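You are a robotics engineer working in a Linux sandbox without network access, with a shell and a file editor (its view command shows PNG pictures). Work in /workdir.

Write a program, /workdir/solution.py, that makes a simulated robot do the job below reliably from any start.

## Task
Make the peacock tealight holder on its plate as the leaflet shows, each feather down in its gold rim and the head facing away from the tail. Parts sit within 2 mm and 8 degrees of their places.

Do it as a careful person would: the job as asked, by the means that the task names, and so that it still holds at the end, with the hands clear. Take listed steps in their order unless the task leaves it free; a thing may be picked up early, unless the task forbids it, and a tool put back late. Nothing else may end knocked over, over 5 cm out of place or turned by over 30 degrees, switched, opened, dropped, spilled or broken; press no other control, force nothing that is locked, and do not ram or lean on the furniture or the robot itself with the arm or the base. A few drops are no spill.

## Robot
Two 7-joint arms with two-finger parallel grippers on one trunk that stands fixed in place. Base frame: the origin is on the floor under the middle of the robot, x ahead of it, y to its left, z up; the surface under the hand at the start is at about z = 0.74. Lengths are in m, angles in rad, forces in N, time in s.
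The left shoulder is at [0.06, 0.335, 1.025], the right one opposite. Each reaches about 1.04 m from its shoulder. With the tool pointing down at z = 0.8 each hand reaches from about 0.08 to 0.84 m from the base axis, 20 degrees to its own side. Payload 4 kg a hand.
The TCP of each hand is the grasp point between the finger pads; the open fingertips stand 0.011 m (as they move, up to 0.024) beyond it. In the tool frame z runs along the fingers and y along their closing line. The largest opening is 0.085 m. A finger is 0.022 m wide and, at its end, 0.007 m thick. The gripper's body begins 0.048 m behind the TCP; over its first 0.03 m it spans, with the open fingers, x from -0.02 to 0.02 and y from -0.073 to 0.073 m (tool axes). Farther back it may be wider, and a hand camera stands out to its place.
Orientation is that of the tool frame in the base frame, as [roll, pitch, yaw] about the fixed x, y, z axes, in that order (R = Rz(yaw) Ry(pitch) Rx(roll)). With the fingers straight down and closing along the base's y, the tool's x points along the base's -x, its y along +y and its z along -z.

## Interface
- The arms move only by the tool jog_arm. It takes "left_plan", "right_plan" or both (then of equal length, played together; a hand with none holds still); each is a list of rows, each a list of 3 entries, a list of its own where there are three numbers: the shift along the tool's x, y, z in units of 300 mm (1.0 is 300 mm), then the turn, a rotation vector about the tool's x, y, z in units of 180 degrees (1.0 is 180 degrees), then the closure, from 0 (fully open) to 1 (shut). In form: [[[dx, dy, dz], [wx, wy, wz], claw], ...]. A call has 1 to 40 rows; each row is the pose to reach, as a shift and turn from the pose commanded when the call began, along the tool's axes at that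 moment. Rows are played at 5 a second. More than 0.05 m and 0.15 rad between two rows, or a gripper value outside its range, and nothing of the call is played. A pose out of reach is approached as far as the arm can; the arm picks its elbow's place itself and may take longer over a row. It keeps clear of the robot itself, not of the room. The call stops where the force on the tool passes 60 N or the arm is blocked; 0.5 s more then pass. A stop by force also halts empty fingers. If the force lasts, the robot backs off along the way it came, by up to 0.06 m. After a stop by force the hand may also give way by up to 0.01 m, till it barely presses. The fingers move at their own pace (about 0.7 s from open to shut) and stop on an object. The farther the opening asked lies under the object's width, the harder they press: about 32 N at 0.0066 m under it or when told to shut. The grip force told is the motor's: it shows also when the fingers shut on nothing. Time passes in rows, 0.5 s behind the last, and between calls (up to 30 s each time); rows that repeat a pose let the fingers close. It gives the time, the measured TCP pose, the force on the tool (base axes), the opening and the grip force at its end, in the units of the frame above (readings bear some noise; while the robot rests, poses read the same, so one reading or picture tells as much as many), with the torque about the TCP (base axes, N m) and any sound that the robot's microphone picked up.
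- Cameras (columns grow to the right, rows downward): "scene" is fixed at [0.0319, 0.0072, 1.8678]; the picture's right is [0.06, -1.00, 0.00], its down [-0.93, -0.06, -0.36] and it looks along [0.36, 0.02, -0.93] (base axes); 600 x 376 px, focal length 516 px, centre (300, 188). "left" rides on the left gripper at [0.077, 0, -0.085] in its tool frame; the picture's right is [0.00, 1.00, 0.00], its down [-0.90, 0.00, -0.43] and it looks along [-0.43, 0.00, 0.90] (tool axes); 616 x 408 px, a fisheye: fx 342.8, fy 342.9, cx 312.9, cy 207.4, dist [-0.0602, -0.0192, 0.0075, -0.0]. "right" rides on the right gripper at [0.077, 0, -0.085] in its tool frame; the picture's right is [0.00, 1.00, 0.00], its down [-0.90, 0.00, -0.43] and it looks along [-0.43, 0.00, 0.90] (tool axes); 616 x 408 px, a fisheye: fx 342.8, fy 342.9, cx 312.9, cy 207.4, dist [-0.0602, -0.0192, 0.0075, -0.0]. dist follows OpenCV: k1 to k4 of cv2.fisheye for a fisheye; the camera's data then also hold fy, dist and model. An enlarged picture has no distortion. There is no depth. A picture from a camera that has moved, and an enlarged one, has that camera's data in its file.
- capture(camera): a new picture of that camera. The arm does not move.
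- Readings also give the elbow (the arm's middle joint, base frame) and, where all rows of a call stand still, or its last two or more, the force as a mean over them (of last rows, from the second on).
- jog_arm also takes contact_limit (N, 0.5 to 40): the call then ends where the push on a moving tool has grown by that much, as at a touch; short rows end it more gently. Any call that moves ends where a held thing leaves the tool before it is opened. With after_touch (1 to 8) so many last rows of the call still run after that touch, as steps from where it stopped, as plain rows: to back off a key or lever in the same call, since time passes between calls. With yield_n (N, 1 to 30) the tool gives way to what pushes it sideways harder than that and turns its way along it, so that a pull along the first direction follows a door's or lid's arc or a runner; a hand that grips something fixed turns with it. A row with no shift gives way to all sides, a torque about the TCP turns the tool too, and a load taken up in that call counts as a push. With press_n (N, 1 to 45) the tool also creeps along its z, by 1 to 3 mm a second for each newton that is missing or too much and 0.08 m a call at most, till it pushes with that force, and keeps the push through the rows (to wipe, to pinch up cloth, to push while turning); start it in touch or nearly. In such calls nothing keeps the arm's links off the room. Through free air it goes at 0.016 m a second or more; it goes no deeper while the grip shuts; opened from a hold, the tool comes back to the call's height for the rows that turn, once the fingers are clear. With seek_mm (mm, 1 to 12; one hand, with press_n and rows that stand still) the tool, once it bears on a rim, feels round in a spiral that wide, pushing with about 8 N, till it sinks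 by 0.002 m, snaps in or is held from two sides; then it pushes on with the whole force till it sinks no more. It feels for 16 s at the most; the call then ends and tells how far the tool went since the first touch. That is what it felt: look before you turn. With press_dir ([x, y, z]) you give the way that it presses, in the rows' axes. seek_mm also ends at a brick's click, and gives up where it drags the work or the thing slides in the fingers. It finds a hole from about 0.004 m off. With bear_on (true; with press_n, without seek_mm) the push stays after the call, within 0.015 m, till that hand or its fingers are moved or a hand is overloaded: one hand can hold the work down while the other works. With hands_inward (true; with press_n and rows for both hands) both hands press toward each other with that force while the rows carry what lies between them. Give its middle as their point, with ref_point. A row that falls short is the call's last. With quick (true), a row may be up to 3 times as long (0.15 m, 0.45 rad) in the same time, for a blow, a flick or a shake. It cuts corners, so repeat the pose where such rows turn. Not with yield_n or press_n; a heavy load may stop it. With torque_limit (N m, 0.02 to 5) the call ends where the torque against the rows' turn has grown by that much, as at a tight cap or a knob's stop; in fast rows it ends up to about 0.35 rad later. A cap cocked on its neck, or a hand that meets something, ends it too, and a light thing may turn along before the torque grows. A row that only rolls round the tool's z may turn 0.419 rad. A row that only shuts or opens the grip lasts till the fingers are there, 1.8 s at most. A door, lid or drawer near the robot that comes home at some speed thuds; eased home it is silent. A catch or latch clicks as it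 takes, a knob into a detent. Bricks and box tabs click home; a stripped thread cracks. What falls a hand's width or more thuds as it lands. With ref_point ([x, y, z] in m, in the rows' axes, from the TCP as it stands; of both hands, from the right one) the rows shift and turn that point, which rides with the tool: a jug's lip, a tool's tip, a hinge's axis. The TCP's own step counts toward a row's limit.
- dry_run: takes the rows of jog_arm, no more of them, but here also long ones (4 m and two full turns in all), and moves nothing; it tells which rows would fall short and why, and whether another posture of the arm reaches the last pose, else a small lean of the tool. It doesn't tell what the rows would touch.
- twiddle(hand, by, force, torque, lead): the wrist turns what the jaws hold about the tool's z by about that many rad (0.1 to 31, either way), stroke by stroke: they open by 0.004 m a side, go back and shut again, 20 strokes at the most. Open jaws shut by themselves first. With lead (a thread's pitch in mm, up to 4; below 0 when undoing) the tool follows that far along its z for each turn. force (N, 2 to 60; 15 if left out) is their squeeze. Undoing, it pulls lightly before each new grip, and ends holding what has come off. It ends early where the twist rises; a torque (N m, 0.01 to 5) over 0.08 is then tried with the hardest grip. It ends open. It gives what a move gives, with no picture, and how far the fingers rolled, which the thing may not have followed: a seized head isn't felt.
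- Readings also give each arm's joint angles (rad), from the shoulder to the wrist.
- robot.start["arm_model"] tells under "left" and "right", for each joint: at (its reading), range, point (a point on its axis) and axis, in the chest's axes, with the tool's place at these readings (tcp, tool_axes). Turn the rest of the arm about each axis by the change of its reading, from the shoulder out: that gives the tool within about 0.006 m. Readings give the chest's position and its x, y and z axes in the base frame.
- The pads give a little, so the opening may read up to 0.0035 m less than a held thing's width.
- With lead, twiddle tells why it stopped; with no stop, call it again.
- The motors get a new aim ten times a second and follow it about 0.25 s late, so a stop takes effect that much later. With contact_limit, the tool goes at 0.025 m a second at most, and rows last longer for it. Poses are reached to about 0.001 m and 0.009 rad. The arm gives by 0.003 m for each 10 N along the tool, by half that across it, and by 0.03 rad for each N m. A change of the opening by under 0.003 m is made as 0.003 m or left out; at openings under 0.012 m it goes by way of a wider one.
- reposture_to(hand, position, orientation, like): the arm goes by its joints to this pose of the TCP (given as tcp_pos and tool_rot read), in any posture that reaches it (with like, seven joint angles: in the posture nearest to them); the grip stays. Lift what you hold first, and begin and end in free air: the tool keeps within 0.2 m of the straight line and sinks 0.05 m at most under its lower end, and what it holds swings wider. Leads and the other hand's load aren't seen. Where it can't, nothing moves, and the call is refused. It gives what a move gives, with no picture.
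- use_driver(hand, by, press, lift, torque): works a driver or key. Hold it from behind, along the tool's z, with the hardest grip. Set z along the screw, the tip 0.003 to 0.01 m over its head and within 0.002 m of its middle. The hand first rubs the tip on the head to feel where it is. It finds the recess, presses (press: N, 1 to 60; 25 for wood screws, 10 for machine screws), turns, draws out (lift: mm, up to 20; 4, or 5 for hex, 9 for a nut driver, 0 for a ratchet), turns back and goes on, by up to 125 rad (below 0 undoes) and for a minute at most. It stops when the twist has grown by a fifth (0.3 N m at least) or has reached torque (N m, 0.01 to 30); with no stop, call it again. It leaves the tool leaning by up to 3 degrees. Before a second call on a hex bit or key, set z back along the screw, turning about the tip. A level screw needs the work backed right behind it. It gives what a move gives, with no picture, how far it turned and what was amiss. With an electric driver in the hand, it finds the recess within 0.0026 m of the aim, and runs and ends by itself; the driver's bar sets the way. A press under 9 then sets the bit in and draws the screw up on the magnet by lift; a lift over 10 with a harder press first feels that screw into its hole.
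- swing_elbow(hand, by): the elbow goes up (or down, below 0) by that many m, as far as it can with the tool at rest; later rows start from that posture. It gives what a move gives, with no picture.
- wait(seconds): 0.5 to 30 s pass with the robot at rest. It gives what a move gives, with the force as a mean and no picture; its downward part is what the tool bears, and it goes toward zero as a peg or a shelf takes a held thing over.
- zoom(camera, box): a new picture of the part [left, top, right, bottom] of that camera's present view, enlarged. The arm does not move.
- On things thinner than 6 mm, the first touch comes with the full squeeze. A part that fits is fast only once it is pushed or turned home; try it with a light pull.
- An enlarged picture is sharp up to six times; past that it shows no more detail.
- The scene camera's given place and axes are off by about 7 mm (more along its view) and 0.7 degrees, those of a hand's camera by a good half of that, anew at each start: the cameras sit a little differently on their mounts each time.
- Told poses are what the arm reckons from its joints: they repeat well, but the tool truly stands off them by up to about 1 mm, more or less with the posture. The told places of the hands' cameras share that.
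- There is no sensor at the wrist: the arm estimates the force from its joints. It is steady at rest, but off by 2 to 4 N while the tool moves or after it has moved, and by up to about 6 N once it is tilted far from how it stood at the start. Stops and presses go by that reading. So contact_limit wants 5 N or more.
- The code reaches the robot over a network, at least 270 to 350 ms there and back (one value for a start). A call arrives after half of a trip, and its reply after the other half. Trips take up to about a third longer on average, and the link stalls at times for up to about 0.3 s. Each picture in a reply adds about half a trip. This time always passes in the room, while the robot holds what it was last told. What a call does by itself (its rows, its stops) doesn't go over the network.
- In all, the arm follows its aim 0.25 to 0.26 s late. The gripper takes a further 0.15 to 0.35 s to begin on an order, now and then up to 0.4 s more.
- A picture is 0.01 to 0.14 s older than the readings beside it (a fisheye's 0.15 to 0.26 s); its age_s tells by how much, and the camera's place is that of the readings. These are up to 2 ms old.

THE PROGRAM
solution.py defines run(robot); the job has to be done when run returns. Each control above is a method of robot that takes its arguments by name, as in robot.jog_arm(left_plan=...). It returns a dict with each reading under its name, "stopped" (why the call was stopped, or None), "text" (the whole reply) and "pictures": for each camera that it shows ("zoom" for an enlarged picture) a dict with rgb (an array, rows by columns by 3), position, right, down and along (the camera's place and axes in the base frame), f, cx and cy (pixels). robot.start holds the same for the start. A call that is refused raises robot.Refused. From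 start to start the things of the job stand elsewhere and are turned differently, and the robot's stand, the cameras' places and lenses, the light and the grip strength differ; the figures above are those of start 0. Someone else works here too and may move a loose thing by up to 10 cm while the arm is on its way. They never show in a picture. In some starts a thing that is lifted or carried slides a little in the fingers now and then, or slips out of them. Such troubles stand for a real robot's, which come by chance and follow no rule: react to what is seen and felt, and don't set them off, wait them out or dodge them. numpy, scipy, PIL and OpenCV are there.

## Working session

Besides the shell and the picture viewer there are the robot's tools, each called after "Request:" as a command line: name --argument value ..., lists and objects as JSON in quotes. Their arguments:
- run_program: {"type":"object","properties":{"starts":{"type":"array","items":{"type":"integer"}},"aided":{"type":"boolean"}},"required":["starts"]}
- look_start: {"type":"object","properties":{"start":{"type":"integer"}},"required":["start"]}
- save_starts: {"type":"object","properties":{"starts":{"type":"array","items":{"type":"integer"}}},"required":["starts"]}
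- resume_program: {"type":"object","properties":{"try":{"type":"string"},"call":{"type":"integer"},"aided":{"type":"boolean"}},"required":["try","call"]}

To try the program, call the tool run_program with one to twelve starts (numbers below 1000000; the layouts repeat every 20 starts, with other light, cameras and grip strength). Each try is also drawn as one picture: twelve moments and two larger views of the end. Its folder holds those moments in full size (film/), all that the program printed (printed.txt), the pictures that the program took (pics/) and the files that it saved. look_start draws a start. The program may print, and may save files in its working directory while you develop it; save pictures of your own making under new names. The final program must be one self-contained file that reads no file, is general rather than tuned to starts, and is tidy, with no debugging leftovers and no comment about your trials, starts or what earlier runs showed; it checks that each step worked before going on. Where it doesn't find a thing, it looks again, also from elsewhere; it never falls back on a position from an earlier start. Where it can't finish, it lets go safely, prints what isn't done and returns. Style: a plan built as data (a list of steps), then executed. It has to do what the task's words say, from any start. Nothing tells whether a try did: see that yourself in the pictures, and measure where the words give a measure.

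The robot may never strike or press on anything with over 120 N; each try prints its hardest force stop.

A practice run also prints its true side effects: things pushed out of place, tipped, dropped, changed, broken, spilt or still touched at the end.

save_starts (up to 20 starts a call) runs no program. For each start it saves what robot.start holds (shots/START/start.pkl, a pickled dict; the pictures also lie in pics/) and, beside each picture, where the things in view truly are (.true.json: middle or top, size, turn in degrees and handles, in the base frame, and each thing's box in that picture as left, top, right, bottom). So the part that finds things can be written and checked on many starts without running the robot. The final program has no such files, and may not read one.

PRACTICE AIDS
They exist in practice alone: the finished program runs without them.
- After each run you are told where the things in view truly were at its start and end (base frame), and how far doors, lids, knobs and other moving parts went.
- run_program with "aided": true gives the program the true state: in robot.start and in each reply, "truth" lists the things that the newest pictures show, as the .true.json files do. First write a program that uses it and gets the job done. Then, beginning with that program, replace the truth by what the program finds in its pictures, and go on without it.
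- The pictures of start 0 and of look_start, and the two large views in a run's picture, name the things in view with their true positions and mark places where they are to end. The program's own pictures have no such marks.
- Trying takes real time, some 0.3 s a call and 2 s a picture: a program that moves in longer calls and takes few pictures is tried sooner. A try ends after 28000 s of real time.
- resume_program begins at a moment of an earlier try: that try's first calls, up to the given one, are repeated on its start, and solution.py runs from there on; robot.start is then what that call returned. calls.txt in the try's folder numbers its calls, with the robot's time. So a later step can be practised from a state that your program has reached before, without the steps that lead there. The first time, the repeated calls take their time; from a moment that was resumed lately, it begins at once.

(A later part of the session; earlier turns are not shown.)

View /tmp/o.png

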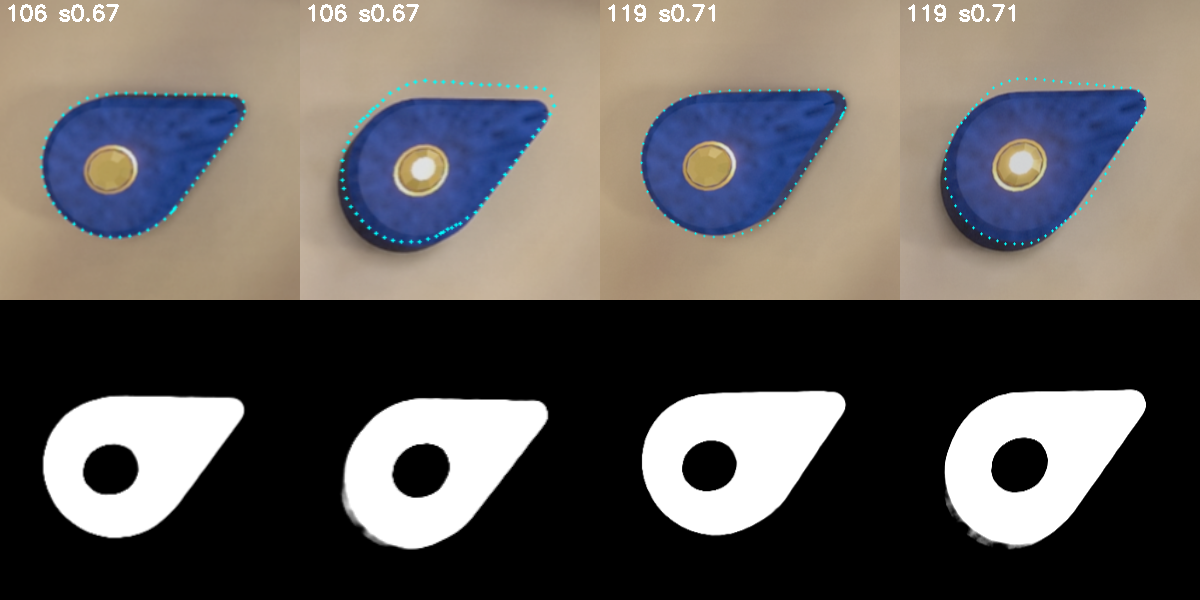

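```bash
cd /workdir; wc -l src/*.py; cat build.sh; cat src/00_top.py src/10_geometry.py
```

```text
    27 src/00_top.py
    93 src/10_geometry.py
   311 src/20_shapes.py
   188 src/30_view.py
   200 src/35_fit.py
   177 src/40_arm.py
   242 src/50_world.py
    92 src/55_route.py
   211 src/60_grasp.py
   126 src/65_examine.py
    37 src/70_plan.py
   572 src/80_builder.py
    36 src/90_run.py
  2312 total
#!/bin/bash
# build.sh [extra files]: lib.py is the clean program, solution.py the program plus extras
cd /workdir; cat src/*.py > dev/lib.py; cat dev/lib.py "$@" > solution.py
"""Builds the peacock tealight holder with two arms and their hand cameras.

The program surveys the table, calibrates each hand camera on the plate and on its own
fingers, and then works through PLAN. Every part goes through the same loop until a
picture shows it seated: find it, choose a grasp, lift it, measure it in the fingers, and
either put it in its place or lay it down so that the next grasp is a better one.
"""
from collections import defaultdict
from dataclasses import dataclass, field
from functools import cached_property
from itertools import product

import cv2
import numpy as np
from scipy.optimize import least_squares
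from scipy.spatial import ConvexHull
from scipy.spatial.transform import Rotation

MM = 0.001
DEG = np.pi / 180
UP = np.array([0.0, 0.0, 1.0])


class Trouble(Exception):
    """An attempt did not work out; the step looks again and tries anew."""


# ---------------------------------------------------------------- rigid motions

def pose(rotation=None, position=(0, 0, 0)):
    T = np.eye(4)
    if rotation is not None:
        T[:3, :3] = rotation
    T[:3, 3] = position
    return T


def shift(x=0.0, y=0.0, z=0.0):
    return pose(None, (x, y, z))


def spin(vector):
    return cv2.Rodrigues(np.asarray(vector, float))[0]


def turn(axis, angle):
    return pose(spin(np.eye(3)["xyz".index(axis)] * angle))


def inv(T):
    return pose(T[:3, :3].T, -T[:3, :3].T @ T[:3, 3])


def moved(T, points):
    return np.asarray(points) @ T[:3, :3].T + T[:3, 3]


def twist(six):
    """The motion given by a shift and a rotation vector."""
    return pose(spin(six[3:]), six[:3])


def untwist(T):
    return np.r_[T[:3, 3], Rotation.from_matrix(T[:3, :3]).as_rotvec()]


def unit(v):
    return v / (np.linalg.norm(v, axis=-1, keepdims=True) + 1e-12)


def span(v):
    return float(np.linalg.norm(v))


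def angle_between(a, b):
    return float(np.arctan2(span(np.cross(a, b)), np.dot(a, b)))


def rotation_onto(a, b):
    """The smallest rotation that takes direction a to direction b."""
    return spin(unit(np.cross(a, b)) * angle_between(a, b))


def heading(v):
    return float(np.arctan2(v[1], v[0]))


def raised(T, height):
    return shift(z=height) @ T


def backed(T, distance):
    """The tool drawn back along its own axis."""
    return T @ shift(z=-distance)


def upright(T):
    """The pose turned the shortest way so that its z points up."""
    return pose(rotation_onto(T[:3, 2], UP) @ T[:3, :3], T[:3, 3])


def lean(T):
    """The angle by which a tool is off pointing down the z of its frame."""
    return angle_between(T[:3, 2], -UP)


def tool_down(position, camera_side):
    """A tool pointing straight down, its camera toward the heading camera_side."""
    return pose(None, position) @ turn("z", camera_side) @ turn("x", np.pi)


def circle(radius, z=0.0, x=0.0, n=40):
    a = np.arange(n) * 2 * np.pi / n
    return np.c_[x + radius * np.cos(a), radius * np.sin(a), np.full(n, z)]


def lattice(xs, ys, zs):
    return np.array(list(product(xs, ys, zs)), float)
```

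```bash
cd /workdir; cat src/60_grasp.py
```

```text
# ---------------------------------------------------------------- grasps

DRAG_OPENING = 3 * MM
LEANS = np.array([50, 43, 35, 20, 0]) * DEG     # how far the tool may lean to lay a part down, the best first


@dataclass
class Grasp:
    hold: Hold
    tool: np.ndarray        # the tool's pose in the part's frame
    settled: np.ndarray     # the same once the fingers have squared the part up
    gap: float              # between each open pad and the part
    cost: float
    seats: bool             # whether it is meant to seat the part, or only to move it


@dataclass
class Load:
    """What a hand holds."""
    kind: Kind
    grasp: Grasp
    pose: np.ndarray        # in the tool frame, as last seen
    taken: np.ndarray = None    # the same, as the fingers closed

    def clearance(self, relief, tool):
        return clearance(relief, tool, self.grasp.hold.width, self.kind.gaps[-1])


def clearance(relief, tool, width, gap):
    """How far the hand, with the fingers anywhere between open and closed, stays clear of things."""
    return min(relief.gap(moved(tool, finger_points(width, gap)), NEAR),
               relief.gap(moved(tool, hand_points(width + 2 * gap)), WIDE) - 2 * MM)


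def standoff(kind, grasp):
    """How far the tool draws back from a grasp to be clear of the part."""
    return fingertip(grasp.hold.width) - moved(inv(grasp.tool), kind.body)[:, 2].min() + 18 * MM


def laid(held, limit):
    """The tool's turn that has its part as nearly upright as a lean within the limit allows."""
    back = unit(np.cross(held[:3, 2], -UP)) * max(lean(held) - limit, 0)
    return pose(spin(back) @ held[:3, :3])


def pinches(kind, hold, frame):
    """Where the tool, turned as the frame, may stand on the hold without snagging, and over how many mm its pads bear there."""
    tips = lattice(np.arange(-6, 7, 3), (0,), np.arange(-8, 12.1, 1)) * MM
    line, body = (moved(inv(frame), points) - tips[:, None] for points in (hold.line, kind.body))
    bearing = ((np.abs(line[..., 0]) < PAD_HALF_WIDTH - 2 * MM) & (line[..., 2] < -0.4 * MM)).sum(1)
    x, y, z = np.abs(body[..., 0]), np.abs(body[..., 1]) - hold.width / 2, body[..., 2]
    snags = (x < 13 * MM) & (z < 0) & (1.5 * MM < y) & (y < 25 * MM)
    snags |= (x < 22 * MM) & ((z < -36 * MM) & (y > -4 * MM) | (z < -43 * MM - fingertip(hold.width)))
    usable = np.isfinite(looseness(bearing)) & ~snags.any(1)
    return tips[usable] - (0, 0, fingertip(hold.width)), bearing[usable]


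def looseness(bearing):
    """What it costs to have the pads bear over only so many mm."""
    return np.where(bearing >= 4, 1.5 * np.maximum(6 - bearing, 0) - 0.3 * np.minimum(bearing, 9), np.inf)


def tightness(gaps, least, ample):
    """What it costs to pass things so closely."""
    return np.where(gaps > least, 2 * np.maximum(ample - gaps, 0) / MM, np.inf)


def grasps(thing, holds, seat, relief, tried):
    """The grasps on a thing where it lies, cheapest first: those that can seat it, and those that can move it.

    A grasp costs more from a direction that has been tried on it more than once.
    """
    kind, seating, moving = thing.kind, [], []
    for hold, side, pitch in product(holds, (1, -1), swings(10)):
        y = side * hold.axis
        z = spin(y * pitch) @ unit(hold.line[0] - hold.line[-1])
        frame = pose(np.c_[np.cross(y, z), y, z], hold.line.mean(0))
        if lean(thing.pose @ frame) > 66 * DEG:
            continue
        places, bearing = pinches(kind, hold, frame)
        if not len(places):
            continue
        costs = hold.cost + hold.fussy * abs(pitch) / DEG + np.abs(places[:, 0]) / (4 * MM) + lean(thing.pose @ frame) / (30 * DEG)
        fingers = finger_points(hold.width, kind.gaps[-1]) + places[:, None]
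        up = laid(frame, LEANS[0])[2, :3]
        fall = (moved(inv(frame), kind.body) @ up).min() - (fingers @ up).min(1)
        toppling = max(lean(frame) - 45 * DEG, 0) / (2 * DEG) + tightness(-fall, -np.inf, 1 * MM)
        uses = [(moving, lean(frame) / (30 * DEG) + toppling)]
        glancing = angle_between(moved(frame, CAMERA[:3, 3] - UP * 0.02), UP)
        if holds is kind.holds and lean(frame) < 52 * DEG and glancing < 62 * DEG:
            gaps = relief.gap(moved(seat @ frame, fingers), NEAR)
            uses.append((seating, (lean(frame) + max(glancing - 40 * DEG, 0)) / (8 * DEG) + tightness(gaps, 0.9 * MM, 1.5 * MM)))
        for (narrowing, gap), roll in product(enumerate(kind.gaps), np.array([0, 12, -12]) * DEG):
            rolled = frame @ turn("x", roll)
            gaps = relief.gap(moved(thing.pose @ rolled, finger_points(hold.width, gap) + places[:, None]), NEAR)
            repeats = sum(angle_between((thing.pose @ rolled)[:3, 2], way) < 7 * DEG for way in tried)
            picking = (costs + 3 * narrowing + abs(roll) / (4 * DEG) + 3 * max(repeats - 1, 0)
                       + tightness(gaps, 0.8 * MM, 2.5 * MM) + looseness(bearing - abs(roll) * hold.width / 2 / MM))
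            for found, extra in uses:
                best = (picking + extra).argmin()
                if np.isfinite(picking[best] + extra[best]):
                    place = shift(*places[best])
                    found.append(Grasp(hold, rolled @ place, frame @ place, gap, picking[best] + extra[best], found is seating))
    return [sorted(found, key=lambda grasp: grasp.cost) for found in (seating, moving)]


def can_pick(arm, thing, grasp, relief):
    tool, back = thing.pose @ grasp.tool, standoff(thing.kind, grasp)
    return (all(clearance(relief, backed(tool, part), grasp.hold.width, grasp.gap) > 0.5 * MM for part in np.linspace(0, back, 5))
            and all(map(arm.chain.reaches, (tool, backed(tool, back), raised(tool, 0.03)))))


def tips_on(tool, point):
    """The tool, turned as it is, with the lowest of its closed fingertips on the point."""
    tips = moved(tool, finger_points(DRAG_OPENING, 0))
    return shift(*point - tips[tips[:, 2] < tips[:, 2].min() + 1 * MM].mean(0)) @ tool


def dragging_poses(arm, thing, world):
    """The tool's poses on top of a hemmed-in or distant part, before and after drawing it into the open; None if there are none."""
    relief, body = world.relief(thing), moved(thing.pose, thing.kind.body)
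    top = np.r_[thing.place[:2], body[:, 2].max()]
    home = unit((arm.chain.shoulder - top) * (1, 1, 0))

    def is_free(way):
        return (all(relief.gap(body + way * share, 0) > -2.5 * MM for share in (0.25, 0.5, 0.75, 1))
                and moved(inv(world.mat), thing.place + way)[0] > -MAT_HALF[0] - TABLE_BEFORE_MAT + 12 * MM)

    def merit(way):
        room = sum(relief.gap(body + way, margin) > -2.5 * MM for margin in np.arange(2, 26, 2) * MM)
        return room + unit(way) @ home * (span(top - arm.chain.shoulder) > 0.7)

    for slant, way in product((0, 20 * DEG, 35 * DEG), sorted(filter(is_free, circle(0.025, n=16)), key=merit, reverse=True)):
        turns = [pose(spin(np.cross(UP, home) * slant)) @ tool_down(top, heading(arm.aim[:3, 0]) + swing) for swing in swings(15)]
        tools = (tips_on(turned, top + way * share) for share in (0, 0.15, 0.3) for turned in turns)
        options = ([tool, shift(*way) @ tool, raised(tool, 0.02)] for tool in tools)
        poses = handiest(arm, (poses for poses in options if all(clearance(relief, T, DRAG_OPENING, 0) > 2.5 * MM for T in poses)))
        if poses:
            return poses[:2]
    return None


def toppling_poses(arm, thing, world):
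    """The tool's poses before and after pushing a feather from its flank onto its back; None without level felt to fall on."""
    relief, body = world.relief(thing), moved(thing.pose, thing.kind.body)
    way, height = unit(-thing.pose[:3, 2] * (1, 1, 0)), np.ptp(thing.kind.body[:, 1])
    if (any(world.ground(thing.place + way * far) != world.felt for far in (-10 * MM, height + 15 * MM))
            or any(relief.gap(body + way * height * share, 0) < -2.5 * MM for share in (0.25, 0.5, 0.75, 1))):
        return None
    face = np.r_[moved(thing.pose, 2 * thing.kind.middle * UP)[:2], world.felt + height - 3 * MM + fingertip(DRAG_OPENING)]
    ends = [face + way * (far - DRAG_OPENING / 2 - PAD_THICKNESS) for far in (-3 * MM, height / 2 + 6 * MM)]
    options = ([tool_down(end, heading(way) + side) for end in ends] for side in (np.pi / 2, -np.pi / 2))
    return handiest(arm, (poses for poses in options if all(clearance(relief, T, DRAG_OPENING, 0) > 0.5 * MM for T in poses)))


def nudging_poses(arm, thing, plate, relief):
    """The tool's poses over the high side of a bangle that has caught on the post, and after pressing that side down."""
    top = moved(thing.pose, thing.kind.body)[:, 2].max() + 1 * MM
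    high = unit(-thing.pose[:3, 2] * (1, 1, 0))
    ends = (np.r_[thing.place[:2], top] + 27 * MM * high, plate[:3, 3] + UP * (POST_TOP + 1.5 * MM) + 30 * MM * high)
    options = ([tool_down(end + UP * fingertip(DRAG_OPENING), heading(high) + swing) for end in ends] for swing in swings(45))
    return handiest(arm, (poses for poses in options if all(clearance(relief, T, DRAG_OPENING, 0) > 0 for T in poses)))


def seating_pose(arm, load, seat, relief, least=0.5 * MM):
    """A clear pose of the tool that has its load in the seat, or None; round parts may be turned any way."""
    turns = [0.0]
    if load.kind.form == "round":
        turns = heading(arm.aim[:3, 0]) - heading((seat @ inv(load.pose))[:3, 0]) + swings(15)
    tools = (seat @ turn("z", angle) @ inv(load.pose) for angle in turns)
    poses = handiest(arm, ([tool, raised(tool, 0.06)] for tool in tools if load.clearance(relief, tool) > least))
    return poses[0] if poses else None


def free_spots(world, kind, near):
    """Spots on the felt with room for a part and the hand, the best first."""
    relief, inset = world.relief(), MAT_HALF - kind.radius - 12 * MM
    spots = moved(world.mat, lattice(*[np.arange(-half, half, 0.01) for half in inset], (0,)))
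    room = sum((relief.gap(spots[:, None], kind.radius + margin) > -1 * MM) for margin in np.array([2, 8, 14, 20, 30, 40]) * MM)
    edge = (inset - np.abs(moved(inv(world.mat), spots)[:, :2])).min(1)
    costs = np.linalg.norm(spots - near, axis=1) - 0.07 * room - 3 * np.minimum(edge, 0.04)
    chosen = []
    for spot in spots[room > 0][np.argsort(costs[room > 0])]:
        if all(span(spot - other) > 0.05 for other in chosen):
            chosen.append(spot)
    return chosen


def drawn_aside(tool):
    """The tool moved level toward where it leans, from under a part that it has let go."""
    return pose(None, unit(-tool[:3, 2] * (1, 1, 0)) * 0.022) @ tool


def laying_pose(arm, spots, relief):
    """A clear pose of the tool that has its load on one of the spots, as nearly upright as can be; or None."""
    load, held = arm.load, inv(arm.load.pose)
    fingers = finger_points(load.grasp.hold.width, load.kind.gaps[-1])
    for limit, spot in product(dict.fromkeys(np.minimum(LEANS, lean(held))), spots):
        leaning = laid(held, limit)
        part = moved(leaning @ load.pose, load.kind.body)
        lowest = min(part[:, 2].min(), moved(leaning, fingers)[:, 2].min() - 0.7 * MM)
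        leaning = shift(*-part.mean(0)[:2], -lowest) @ leaning
        tools = (shift(*spot) @ turn("z", angle) @ leaning
                 for angle in heading(arm.aim[:3, 0]) - heading(leaning[:3, 0]) + swings(30))
        options = ([tool, drawn_aside(tool), raised(tool, 0.04)] for tool in tools)
        poses = handiest(arm, (poses for poses in options if all(load.clearance(relief, T) > 0.5 * MM for T in poses)))
        if poses:
            return poses[0]
    return None
```

```bash
cd /workdir; cat src/70_plan.py src/80_builder.py | head -c 29000
```

```text
# ---------------------------------------------------------------- the plan

@dataclass(frozen=True, eq=False)
class Slot:
    """One step of the leaflet: a part and its place, in the plate's frame."""
    kind: Kind
    where: str
    seat: np.ndarray
    entry: float                # the height of the edge that the part has to pass
    drop: float = 0.0           # how far above its seat the fingers have to let it go
    holder: "Slot" = None       # the part that it stands in

    def __str__(self):
        return f"{self.kind.name} {self.where}"

    def holds(self, T):
        """Whether a part at this pose, in the plate's frame, sits in its place."""
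        off = inv(self.seat) @ T
        askew = 0.0 if self.kind.form == "round" else abs(heading(off[:3, 0]))
        middle = moved(off, self.kind.middle) - self.kind.middle
        return (span(middle[:2]) < 1.8 * MM and -2.5 * MM < middle[2] < 1.8 * MM
                and angle_between(off[:3, 2], UP) < 5.5 * DEG and askew < 6 * DEG)


CUP_SLOT = Slot(CUP, "in the post", shift(z=POST_FLOOR), POST_TOP)
PLAN = [
    *[Slot(GREEN, f"in inner rim {n + 1}", INNER_RIMS[n], RIM_TOP) for n in range(5)],
    *[Slot(TEAL, f"in outer rim {n + 1}", OUTER_RIMS[n], RIM_TOP) for n in (0, 2, 4, 6)],
    *[Slot(BLUE, f"in outer rim {n + 1}", OUTER_RIMS[n], RIM_TOP) for n in (1, 3, 5)],
    *[Slot(kind, f"number {n + 1} on the post", shift(z=10 * n * MM), POST_TOP, POST_TOP + (1.5 - 10 * n) * MM)
      for n, kind in enumerate((PURPLE_BANGLE, GOLD_BANGLE, PURPLE_BANGLE))],
    CUP_SLOT,
    Slot(TEALIGHT, "in the cup", shift(z=POST_FLOOR + CUP_FLOOR), POST_FLOOR + CUP_HEIGHT, holder=CUP_SLOT),
    Slot(HEAD, "in its socket", SOCKET, SOCKET_TOP),
]


# ---------------------------------------------------------------- doing the work

LOOKOUT_HEIGHT = 1.09
PARKING = {"left": (0.33, 0.52), "right": (0.33, -0.58)}
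LOOKOUTS = {"left": ((0.30, 0.33), (0.52, 0.33), (0.52, 0.06), (0.30, 0.06)),
            "right": ((0.30, -0.44), (0.52, -0.44), (0.52, -0.18), (0.30, -0.18))}
TOUCH = 7.0             # N
SQUEEZE = 9 * MM        # how far under a part's width the fingers are told to close
ATTEMPTS = 16


class Builder:
    """Moves one arm at a time while the other is parked."""

    def __init__(self, robot):
        self.arms = [Arm(robot, side) for side in ("left", "right")]
        self.world = World()
        self.picks = defaultdict(list)  # slot -> the tool's poses at which a part was taken for it
        self.puzzles = []               # the arm and the spot of each close look that told nothing

    # ---- moving

    def travel(self, arm, goal):
        for other in self.arms:
            if other is not arm:
                self.park(other)
        self.arm = arm
        self.follow(arm, goal)

    def park(self, arm):
        x, y = PARKING[arm.side]
        goal = tool_down((x, max(y, arm.chain.wall + 0.08), LOOKOUT_HEIGHT), -np.sign(y) * np.pi / 2)
        if span(arm.aim[:3, 3] - goal[:3, 3]) > 0.01:
            self.follow(arm, goal)

    def follow(self, arm, goal):
        """Takes the arm to the pose; where that fails, the next try goes another way or to another pose."""
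        try:
            for T, joints in route(arm, goal, self.world.relief()):
                if not (arm.glide(T) if joints is None else arm.hop(T, joints)):
                    raise Trouble(f"the {arm.side} arm was stopped on its way: {arm.stopped or 'it fell short'}")
            arm.snags = 0
        except Trouble:
            self.check_load(arm)
            arm.snags += 1
            arm.chain.shunned += [joints for joints in [arm.chain.solve(goal)] if joints is not None]
            arm.raise_elbow()
            raise

    def by_turn(self):
        """The arms, the one at work first."""
        return sorted(self.arms, key=lambda arm: arm is not self.arm)

    # ---- getting to know the table

    def look_around(self):
        """Wide views of the whole table."""
        views = []
        for arm in self.by_turn():
            for x, y in LOOKOUTS[arm.side]:
                poses = (tool_down((x, y, LOOKOUT_HEIGHT), np.pi + swing) for swing in (0, 0.3, -0.3, 0.6, -0.6))
                lookout = next(filter(arm.chain.reaches, poses), None)
                if lookout is not None:
                    self.travel(arm, lookout)
                    arm.set_opening(FULL_OPENING)
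                    views.append(arm.look())
        return views

    def survey(self, views):
        """Finds the furniture, the plate and the loose things anew."""
        world = self.world
        world.find_furniture(views)
        for arm in self.arms:
            arm.chain.wall = moved(world.mat, (0, -MAT_HALF[1] - WALL_BEYOND_MAT, 0))[1]
        if not world.find_plate(views):
            raise Trouble("the plate was not found")
        world.things = [thing for thing in world.things if thing.pose is not None]
        for view in views:
            world.notice(view)

    def get_ready(self):
        """Surveys the table and calibrates both hand cameras."""
        world = self.world
        for arm in self.arms:
            arm.glide(raised(arm.aim, max(LOOKOUT_HEIGHT - arm.aim[2, 3], 0)))
        views = balanced(self.look_around(), WORK_AREA + UP * world.felt)
        world.find_furniture(views)
        views = balanced(views, moved(world.mat, FELT.points))
        self.survey(views)
        heights = {arm: self.calibrate(arm) for arm in self.by_turn()}
        world.plate[2, 3] = np.mean(list(heights.values()))
        world.table = world.plate[2, 3] - PLATE_THICKNESS - MAT_THICKNESS
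        for arm, height in heights.items():
            arm.lens.lift += world.plate[2, 3] - height
        world.find_furniture(views)
        for thing in [thing for thing in world.things if thing.kind is HEAD]:
            if thing in world.things:
                self.examine(thing)

    def calibrate(self, arm):
        """Calibrates an arm's camera on the plate; gives the height of the plate as that arm has it."""
        world, views = self.world, []
        for side, slant in ((2.0, (0.3, 0)), (np.pi, (0.15, 0)), (-2.0, (0.3, 0))):
            middle = moved(world.plate, (0.025, 0, 0))
            poses = viewpoints(arm, middle, [slant], 0.28, world.relief(), side)
            if poses:
                self.travel(arm, poses[0])
                views.append(arm.look(middle, 0.15))
        if len(views) < 2:
            raise Trouble(f"the {arm.side} arm cannot look at the plate")
        plate, misfit = calibrate(arm.lens, views, arm.look(arm.aim[:3, 3], 0.085), world.plate)
        if misfit > 6:
            raise Trouble("the views of the plate do not agree")
        world.plate = raised(plate, world.plate[2, 3] - plate[2, 3])
        return plate[2, 3]

    def track_plate(self, views, reach=5 * MM, unseen=False, covered=()):
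        """Brings the plate's pose up to date; says whether it is about where it was, or unseen if too little of it shows.

        Two views also tell how far off the camera's height is, and are corrected for that.
        """
        world, load = self.world, self.arm.load

        def hidden(view):
            held = [moved(view.tool @ load.pose, piece) for piece in load.kind.pieces] if load else []
            return view.gripper() | view.cover([*held, *covered, *world.seated_bodies()], 0.6 * MM / view.cell)

        give = (reach, reach, 2 * MM if len(views) > 1 else 1e-5, 1e-4, 1e-4, reach / 0.7)
        fit = align(PLATE_EDGES, "shine", views, world.plate, reach, give, hidden, exact=False)
        if fit.expected < 25:
            return unseen
        if fit.support > 0.55:
            error = world.plate[2, 3] - fit.pose[2, 3]
            world.plate = raised(fit.pose, error)
            for view in views:
                view.told, view.tool = raised(view.told, error), raised(view.tool, error)
        return fit.support > 0.55

    def refind_plate(self, arm):
        """Looks for a plate that has been moved, from above its last place."""
        world = self.world
        for side in (np.pi, np.pi / 2, -np.pi / 2):
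            poses = viewpoints(arm, moved(world.plate, (0.025, 0, 0)), [(0.15, 0)], 0.33, world.relief(), side)
            if not poses:
                continue
            self.travel(arm, poses[0])
            wide = arm.look()
            if world.find_plate([wide]) and self.track_plate([arm.look(moved(world.plate, (0.025, 0, 0)), 0.15)], 10 * MM):
                world.things = [thing for thing in world.things if not world.on_plate(thing.place)]
                return
        raise Trouble("the plate was lost from sight")

    def look_closely(self, point, radius, slants=((0.48, 0.26), (0.12, -0.26)), side=None):
        """Views of a spot from two angles, taken by whichever arm can get there.

        Where such views have told nothing, the next are from another side, and then by the other arm.
        """
        relief, distance = self.world.relief(), max(0.21, 0.13 + 1.4 * radius)
        puzzled = [arm for arm, spot in self.puzzles if span((point - spot)[:2]) < 0.025]
        if puzzled and side is None:
            side = heading(self.arm.aim[:3, 0]) + 2.1
        options = product(((0.0,), (0.3, -0.3, 0.6, -0.6)), self.by_turn())
        for tilts, arm in sorted(options, key=lambda option: puzzled.count(option[1]) // 2):
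            poses = viewpoints(arm, point, slants, distance, relief, side, tilts)
            if poses:
                views = []
                for T in poses:
                    self.travel(arm, T)
                    arm.set_opening(FULL_OPENING)
                    views.append(arm.look(point, radius))
                return views
        raise Trouble("a spot cannot be looked at")

    def note_look(self, point, telling):
        if telling:
            self.puzzles = [(arm, spot) for arm, spot in self.puzzles if span((point - spot)[:2]) > 0.025]
        else:
            self.puzzles.append((self.arm, point))

    # ---- finding parts

    def examine(self, thing):
        """Looks closely at a loose thing; gives what is there, with its pose, or None."""
        world, kind = self.world, thing.kind
        views = self.look_closely(thing.place, kind.radius + (0.04 if thing.pose is None else 0.025))
        found = None
        if thing.pose is not None:
            fit = fit_part(world, kind, views, thing.pose, 3 * MM)
            if fit.support > 0.85 * thing.support:
                found = Thing(kind, moved(fit.pose, kind.middle), fit.pose, support=fit.support)
        if not found and kind.colour in PLATE_COLOURS and world.on_plate(thing.place):
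            found = single_out(world, views, thing)
        found = found or identify(world, views, thing)
        world.forget(thing)
        world.notice(self.arm.look())
        self.note_look(thing.place, found)
        if found is None:
            return None
        world.add(found)
        if found.kind.form == "feather":
            T = face_up(found, views)
            if T is None:
                side = heading(found.pose[:3, 2])
                T = face_up(found, self.look_closely(found.place, 0.04, [(0.6, 0)], side))
            if T is None:
                raise Trouble("the side with the gem could not be told")
            found.pose = T
        elif found.kind.is_ring and found.pose[2, 2] < 0:
            found.pose = turned_over(found.kind, found.pose)
        found.pose = levelled(world, found.kind, found.pose)
        return found

    def find(self, slot):
        """A part for the slot, freshly looked at; it may turn out to be seated already."""
        world, kind = self.world, slot.kind
        for _ in range(2):
            for _ in range(8):
                options = [thing for thing in world.things
                           if thing.kind is kind or thing.pose is None and thing.kind.colour == kind.colour]
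                if not options:
                    break
                best = min(options, key=lambda thing: (
                    thing.kind is not kind, not self.is_at(slot, thing), not world.on_plate(thing.place), thing.failures,
                    thing.pose is None and thing.sightings < 2, span(thing.place - self.arm.aim[:3, 3])))
                found = self.is_at(slot, best) and self.inspect(slot, best) or self.examine(best)
                if found and found.kind is kind:
                    found.failures = best.failures
                    return found
            self.search(kind)
        raise Trouble(f"no {kind.name} was found")

    def search(self, kind):
        """Looks over the whole table and the plate for a part that has got lost."""
        world = self.world
        self.survey(self.look_around())
        self.refind_plate(self.arm)
        world.notice(self.arm.look())
        if kind.colour in PLATE_COLOURS:
            for spot in moved(world.plate, circle(0.05, 15 * MM, n=4)):
                if all(thing.kind is not kind or thing.sightings < 2 and thing.pose is None for thing in world.things):
                    self.examine(Thing(kind, spot))

    def is_at(self, slot, thing):
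        return span((thing.place - moved(self.seat(slot), slot.kind.middle))[:2]) < 0.8 * slot.kind.radius

    def examine_neighbours(self, thing):
        for other in list(self.world.things):
            close = span((other.place - thing.place)[:2]) < thing.kind.radius + other.kind.radius + 25 * MM
            if close and other.pose is None and other.kind in PARTS and other in self.world.things:
                self.examine(other)

    # ---- picking up

    def seat(self, slot):
        """Where the slot's part belongs, in the base frame."""
        holder = self.world.seated.get(slot.holder, np.eye(4))
        return self.world.plate @ shift(*holder[:2, 3] / 2) @ slot.seat

    def slot_for(self, kind):
        """The next slot that takes this kind of part."""
        return min((slot for slot in PLAN if slot.kind is kind), key=lambda slot: slot in self.world.seated)

    def target(self, slot):
        """Where the hand has to bring the slot's part."""
        return raised(self.seat(slot), slot.drop)

    def choose_grasp(self, thing, slot, ignoring=()):
        """An arm and a grasp, if possible one that also seats the part; twice None if there is none."""
        relief, seat, options = self.world.relief(thing, *ignoring), self.target(slot), []
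        tried = [tool[:3, 2] for tool in self.picks[slot] if span((tool[:3, 3] - thing.place)[:2]) < 0.035]
        hooked = thing.kind.is_ring and span((thing.place - self.world.plate[:3, 3])[:2]) < thing.kind.radius
        holds = BANGLE_WALL if hooked else thing.kind.holds     # squeezed as a whole, it would clamp the post
        seating, moving = grasps(thing, holds, seat, relief, tried)
        for candidates in (seating[:60], moving):
            for grasp, arm in product(candidates, self.arms):
                if options and grasp.cost > options[0][2].cost + 1:
                    break
                if not can_pick(arm, thing, grasp, relief):
                    continue
                tools = [thing.pose @ grasp.tool]
                if grasp.seats:
                    tools.append(seating_pose(arm, Load(thing.kind, grasp, inv(grasp.settled)), seat, relief))
                if tools[-1] is not None:
                    wrist = [arm.joints[6]] + [arm.chain.solve(T)[6] for T in tools]
                    options.append((grasp.cost + 0.1 * np.abs(np.diff(wrist)).sum() + 0.5 * (arm is not self.arm), arm, grasp))
            if options:
                return min(options, key=lambda option: option[0])[1:]
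        return None, None

    def clear_seat(self, slot, thing):
        """Lays aside a loose part that keeps the hand from seating this one; says whether anything seemed to."""
        world, seat = self.world, self.seat(slot)[:3, 3]
        near = [other for other in world.things if other is not thing and other.kind in PARTS
                and span((other.place - seat)[:2]) < 0.08 + other.kind.radius
                and world.body_of(other)[:, 2].max() > world.plate[2, 3] + RIM_TOP]
        grasp = near and self.choose_grasp(thing, slot, ignoring=near)[1]
        if not (grasp and grasp.seats):
            return False
        other = self.examine(min(near, key=lambda other: span((other.place - seat)[:2]) - other.kind.radius))
        if other:
            self.move_aside(other, *self.choose_grasp(other, self.slot_for(other.kind)))
        return True

    def move_aside(self, thing, arm, grasp):
        if grasp is None:
            self.drag(thing)
        else:
            self.pick(arm, thing, grasp)
            self.lay_down(arm)

    def drag(self, thing):
        """Draws a feather that the fingers cannot get round into the open, with their tips on top of it."""
        for arm in self.by_turn():
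            poses = thing.kind.form == "feather" and dragging_poses(arm, thing, self.world)
            if poses:
                self.travel(arm, raised(poses[0], 0.02))
                arm.set_opening(DRAG_OPENING)
                arm.glide(raised(poses[0], -2 * MM), pace=1.5 * MM, contact_limit=5.0)
                way = (poses[1] - poses[0])[:3, 3]
                arm.glide(shift(*way) @ arm.aim, pace=2 * MM, press_n=5.0, press_dir=(-arm.aim[2, :3]).tolist())
                arm.glide(raised(arm.aim, 0.03), pace=0.01)
                thing.place, thing.pose = thing.place + way, shift(*way) @ thing.pose
                return
        raise Trouble(f"no grasp was found for the {thing.kind.name}")

    def topple(self, thing):
        """Pushes a feather that lies on its flank over, gem up; says whether there was room for that."""
        for arm in self.by_turn():
            poses = toppling_poses(arm, thing, self.world)
            if poses:
                self.travel(arm, raised(poses[0], 0.025))
                arm.set_opening(DRAG_OPENING)
                if arm.glide(poses[0], pace=4 * MM, rest=1, contact_limit=TOUCH):
                    arm.glide(poses[1], pace=2 * MM, contact_limit=TOUCH)
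                arm.glide(raised(arm.aim, 0.03), pace=0.01)
                thing.place, thing.pose = thing.place + 0.6 * (poses[1] - poses[0])[:3, 3], None
                return True
        return False

    def nudge(self, thing):
        """Presses down a bangle that has caught on the post's edge."""
        for arm in self.by_turn():
            poses = nudging_poses(arm, thing, self.world.plate, self.world.relief(thing))
            if poses:
                self.travel(arm, raised(poses[0], 0.02))
                arm.set_opening(DRAG_OPENING)
                arm.glide(poses[0], pace=3 * MM, contact_limit=TOUCH)
                if not arm.glide(poses[1], pace=1 * MM, rest=1, contact_limit=TOUCH):
                    arm.glide(shift(*poses[1][:2, 3] - arm.aim[:2, 3]) @ arm.aim, pace=1 * MM, rest=3, press_n=5.0)
                arm.glide(raised(arm.aim, 0.03), pace=0.01)
                return
        raise Trouble(f"the {thing.kind.name} on the post cannot be reached")

    def pick(self, arm, thing, grasp):
        world, kind, width = self.world, thing.kind, grasp.hold.width
        back = standoff(kind, grasp)
        self.travel(arm, backed(thing.pose @ grasp.tool, back))
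        arm.set_opening(width + 2 * grasp.gap)
        fit = fit_part(world, kind, [arm.look(thing.place, kind.radius + 0.015)], thing.pose, 5 * MM, give=SLIDING)
        if fit.support < min(CONVINCING, thing.support / 2):
            raise Trouble(f"the {kind.name} is no longer where it was")
        tool = fit.pose @ grasp.tool
        arm.glide(backed(tool, back - 12 * MM))
        reached = arm.glide(tool, pace=3 * MM, contact_limit=TOUCH)
        if reached:
            arm.set_opening(max(width - SQUEEZE, 1.5 * MM))
            if arm.stopped:
                arm.glide(arm.aim, rest=1)
        if not reached or not (arm.gripping and arm.opening < width + 3.5 * MM):
            arm.set_opening(width + 2 * grasp.gap)
            arm.glide(backed(arm.aim, back))
            raise Trouble(f"the fingers did not close on the {kind.name}")
        missed = inv(arm.tcp) @ fit.pose @ grasp.tool
        held = shift(missed[0, 3], 0, missed[2, 3]) @ inv(grasp.settled)
        arm.load = Load(kind, grasp, held, held)
        world.forget(thing)
        if grasp.seats:
            seen = measure_load(arm.load, arm.look(thing.place, 0.06), search=True)
            if seen.support > CERTAIN:
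                arm.load.pose = arm.load.taken = seen.pose
        below = world.relief().gap(moved(fit.pose, kind.body), WIDE)
        way = UP + fit.pose[:3, 2] * kind.is_ring       # a leaning bangle is drawn away from what it leans on
        arm.glide(shift(*way / way[2] * (22 * MM - min(below, 0))) @ arm.aim, pace=0.01)
        self.check_load(arm)

    def check_load(self, arm):
        """Makes sure that the hand still holds its part; if not, notes where that fell."""
        load = arm.load
        if load and arm.stopped:
            arm.glide(arm.aim, rest=2)
        if load and not arm.gripping:
            arm.load = None
            place = moved(arm.tcp @ load.pose, load.kind.middle)
            self.world.things.append(Thing(load.kind, np.r_[place[:2], self.world.ground(place) + 7 * MM], sightings=2))
            raise Trouble(f"the {load.kind.name} slipped out of the fingers")

    def watch_load(self, arm, slot):
        """Takes a picture round the held part and measures how it sits in the fingers."""
        load = arm.load
        view = arm.look(moved(arm.aim @ load.pose, load.kind.middle), 0.06)
        seen = measure_load(load, view, 0.0 if slot.drop else self.world.plate[2, 3] + slot.entry + 1.5 * MM)
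        slid = moved(seen.pose, load.kind.middle) - moved(load.taken, load.kind.middle)
        if seen.support < CONVINCING or abs(slid[0]) > 1 * MM:
            arm.glide(raised(arm.aim, 0.015), pace=0.005)
            self.check_load(arm)
            raise Trouble(f"the {load.kind.name} has moved in the fingers")
        load.pose = seen.pose
        return view

    # ---- putting down

    def line_up(self, arm, slot, height):
        """Brings the held part to a height over its seat; says whether the plate was seen where it should be."""
        for n, tolerance in enumerate(np.array([0.3, 0.45, 0.55, 0.65, 0.75]) * MM):
            view = self.watch_load(arm, slot)
            if not self.track_plate([view], (2.5 if n else 5) * MM, unseen=n > 0):
                return False
            part, seat = view.tool @ arm.load.pose, self.target(slot)
            if slot.kind.form == "round":
                seat = pose(upright(part)[:3, :3], seat[:3, 3])
            goal = raised(seat, height)
            off = untwist(inv(goal) @ part)
            if span(off[:2]) < tolerance and abs(off[2]) < 1.5 * MM and span(off[3:]) < 1.5 * DEG:
                break
            arm.glide(goal @ inv(part) @ arm.aim, pace=0.01, rest=1)
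            self.check_load(arm)
        return True

    def insert(self, arm, slot):
        """Lowers the held part into its seat; says whether it got there."""
        world, depth = self.world, slot.entry - slot.seat[2, 3] - slot.drop
        for _ in range(4):
            tool = seating_pose(arm, arm.load, self.target(slot), world.relief(), -0.5 * MM)
            if tool is None:
                return False
            self.travel(arm, raised(tool, depth + 25 * MM))
            if not self.line_up(arm, slot, depth + 3 * MM):
                arm.glide(raised(arm.aim, 0.04))
                self.refind_plate(arm)
                continue
            height = (arm.tcp @ arm.load.pose)[2, 3] - self.target(slot)[2, 3]
            arm.glide(raised(arm.aim, -height - 0.3 * MM), pace=1.2 * MM, contact_limit=TOUCH)
            self.check_load(arm)
            if (arm.tcp @ arm.load.pose)[2, 3] - self.target(slot)[2, 3] < max(1.5 * MM, depth - 6 * MM):
                return True
            arm.glide(raised(arm.aim, 0.02), pace=0.005)
        return False

    def let_go(self, arm):
        """Opens the fingers a little and draws them clear; gives the part as a loose thing."""
        load, arm.load = arm.load, None
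        T = arm.tcp @ load.pose
        if load.kind.is_ring:
            arm.set_opening(load.grasp.hold.width - 2 * MM, rest=4)     # it springs back round before it falls
        arm.set_opening(load.grasp.hold.width + 2 * load.kind.gaps[-1])
        level = angle_between(T[:3, 2], UP) < 15 * DEG
        if not level:
            arm.glide(drawn_aside(arm.aim), pace=0.004)
        arm.glide(backed(arm.aim, standoff(load.kind, load.grasp)), pace=0.01)
        thing = Thing(load.kind, moved(T, load.kind.middle), T if level else None, sightings=2)
        self.world.things.append(thing)
        return thing

    def lay_down(self, arm):
        """Lays the held part on the felt, as nearly upright as the hand can, where an arm can take it on."""
        world, kind = self.world, arm.load.kind
        seat = self.seat(self.slot_for(kind))

        def reaches(other, point):
            return any(other.chain.reaches(tool_down(point + 0.03 * UP, side)) for side in (2.0, -2.0))

        spots = free_spots(world, kind, seat[:3, 3])
        placers = [other for other in self.arms if reaches(other, seat[:3, 3])] or self.arms
        handy = [spot for spot in spots if any(reaches(other, spot) for other in placers)]
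        tool = laying_pose(arm, handy[:8], world.relief())
        if tool is None:
            tool = laying_pose(arm, spots, world.relief())
        if tool is None:
            raise Trouble(f"no place was found to lay the {kind.name} down")
        self.travel(arm, raised(tool, 0.03))
        arm.glide(raised(tool, 8 * MM), pace=0.005, contact_limit=TOUCH)
        arm.glide(tool, pace=1.5 * MM, contact_limit=TOUCH)
        self.check_load(arm)
        self.let_go(arm)

    # ---- checking

    def inspect(self, slot, thing=None):
        """Looks at the slot; gives the part that is there, if any, and notes it as seated or as loose."""
        world, kind = self.world, slot.kind
        world.seated.pop(slot, None)
        for _ in range(2):
            views = self.look_closely(moved(self.seat(slot), kind.middle), 0.065)
            if self.track_plate(views, covered=[moved(self.seat(slot), kind.body)]):
                break
            self.refind_plate(self.arm)
        fit = fit_seated(world, slot, views, self.seat(slot))
        found = Thing(kind, moved(fit.pose, kind.middle), fit.pose, support=fit.support)
        if fit.support > CONVINCING and kind.form == "feather":
            found.pose = face_up(found, views)
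        telling = fit.support > CONVINCING and found.pose is not None
        self.note_look(self.seat(slot)[:3, 3], telling)
        if not telling:
            return None
        world.forget(thing)
        world.add(found)
        if slot.holds(inv(world.plate) @ found.pose):
            world.forget(found)
            world.seated[slot] = inv(world.plate) @ found.pose
        return found

    def review(self):
        """Checks that everything seated so far, and not covered by a later part, is still in its place."""
        world = self.world
        self.refind_plate(self.arm)
        views = self.look_closely(moved(world.plate, (0.025, 0, 0.01)), 0.14, ((0.4, 0.2), (0.2, -0.2)))
        self.track_plate(views)
        for slot in list(world.seated):
            covered = any(span((other.seat - slot.seat)[:2, 3]) < 1 * MM and other.seat[2, 3] > slot.seat[2, 3]
                          for other in world.seated)
            if not covered:
                fit = fit_seated(world, slot, views, world.plate @ world.seated[slot])
                if fit.support < CONVINCING or not slot.holds(inv(world.plate) @ fit.pose):
                    self.inspect(slot)

    # ---- one step

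    def attempt(self, slot):
        """Takes a part and seats it, or does what makes that possible in the next attempt."""
        thing = self.find(slot)
        if slot in self.world.seated:
            return
        self.examine_neighbours(thing)
        thing.failures += 1
        tilt = angle_between(thing.pose[:3, 2], UP) / DEG
        if slot.kind.is_ring and self.is_at(slot, thing) and tilt < 30 and thing.failures % 4:
            self.nudge(thing)
            return
        if slot.kind.form == "feather" and 75 < tilt < 105 and thing.failures % 2 and self.topple(thing):
            return
        arm, grasp = self.choose_grasp(thing, slot)
        seats = grasp is not None and grasp.seats
        if not seats and self.clear_seat(slot, thing):
            return
        if grasp is not None:
            self.picks[slot].append(thing.pose @ grasp.tool)
        if not seats:
            self.move_aside(thing, arm, grasp)
            return
        self.pick(arm, thing, grasp)
        if self.insert(arm, slot):
            self.inspect(slot, self.let_go(arm))
        els
```

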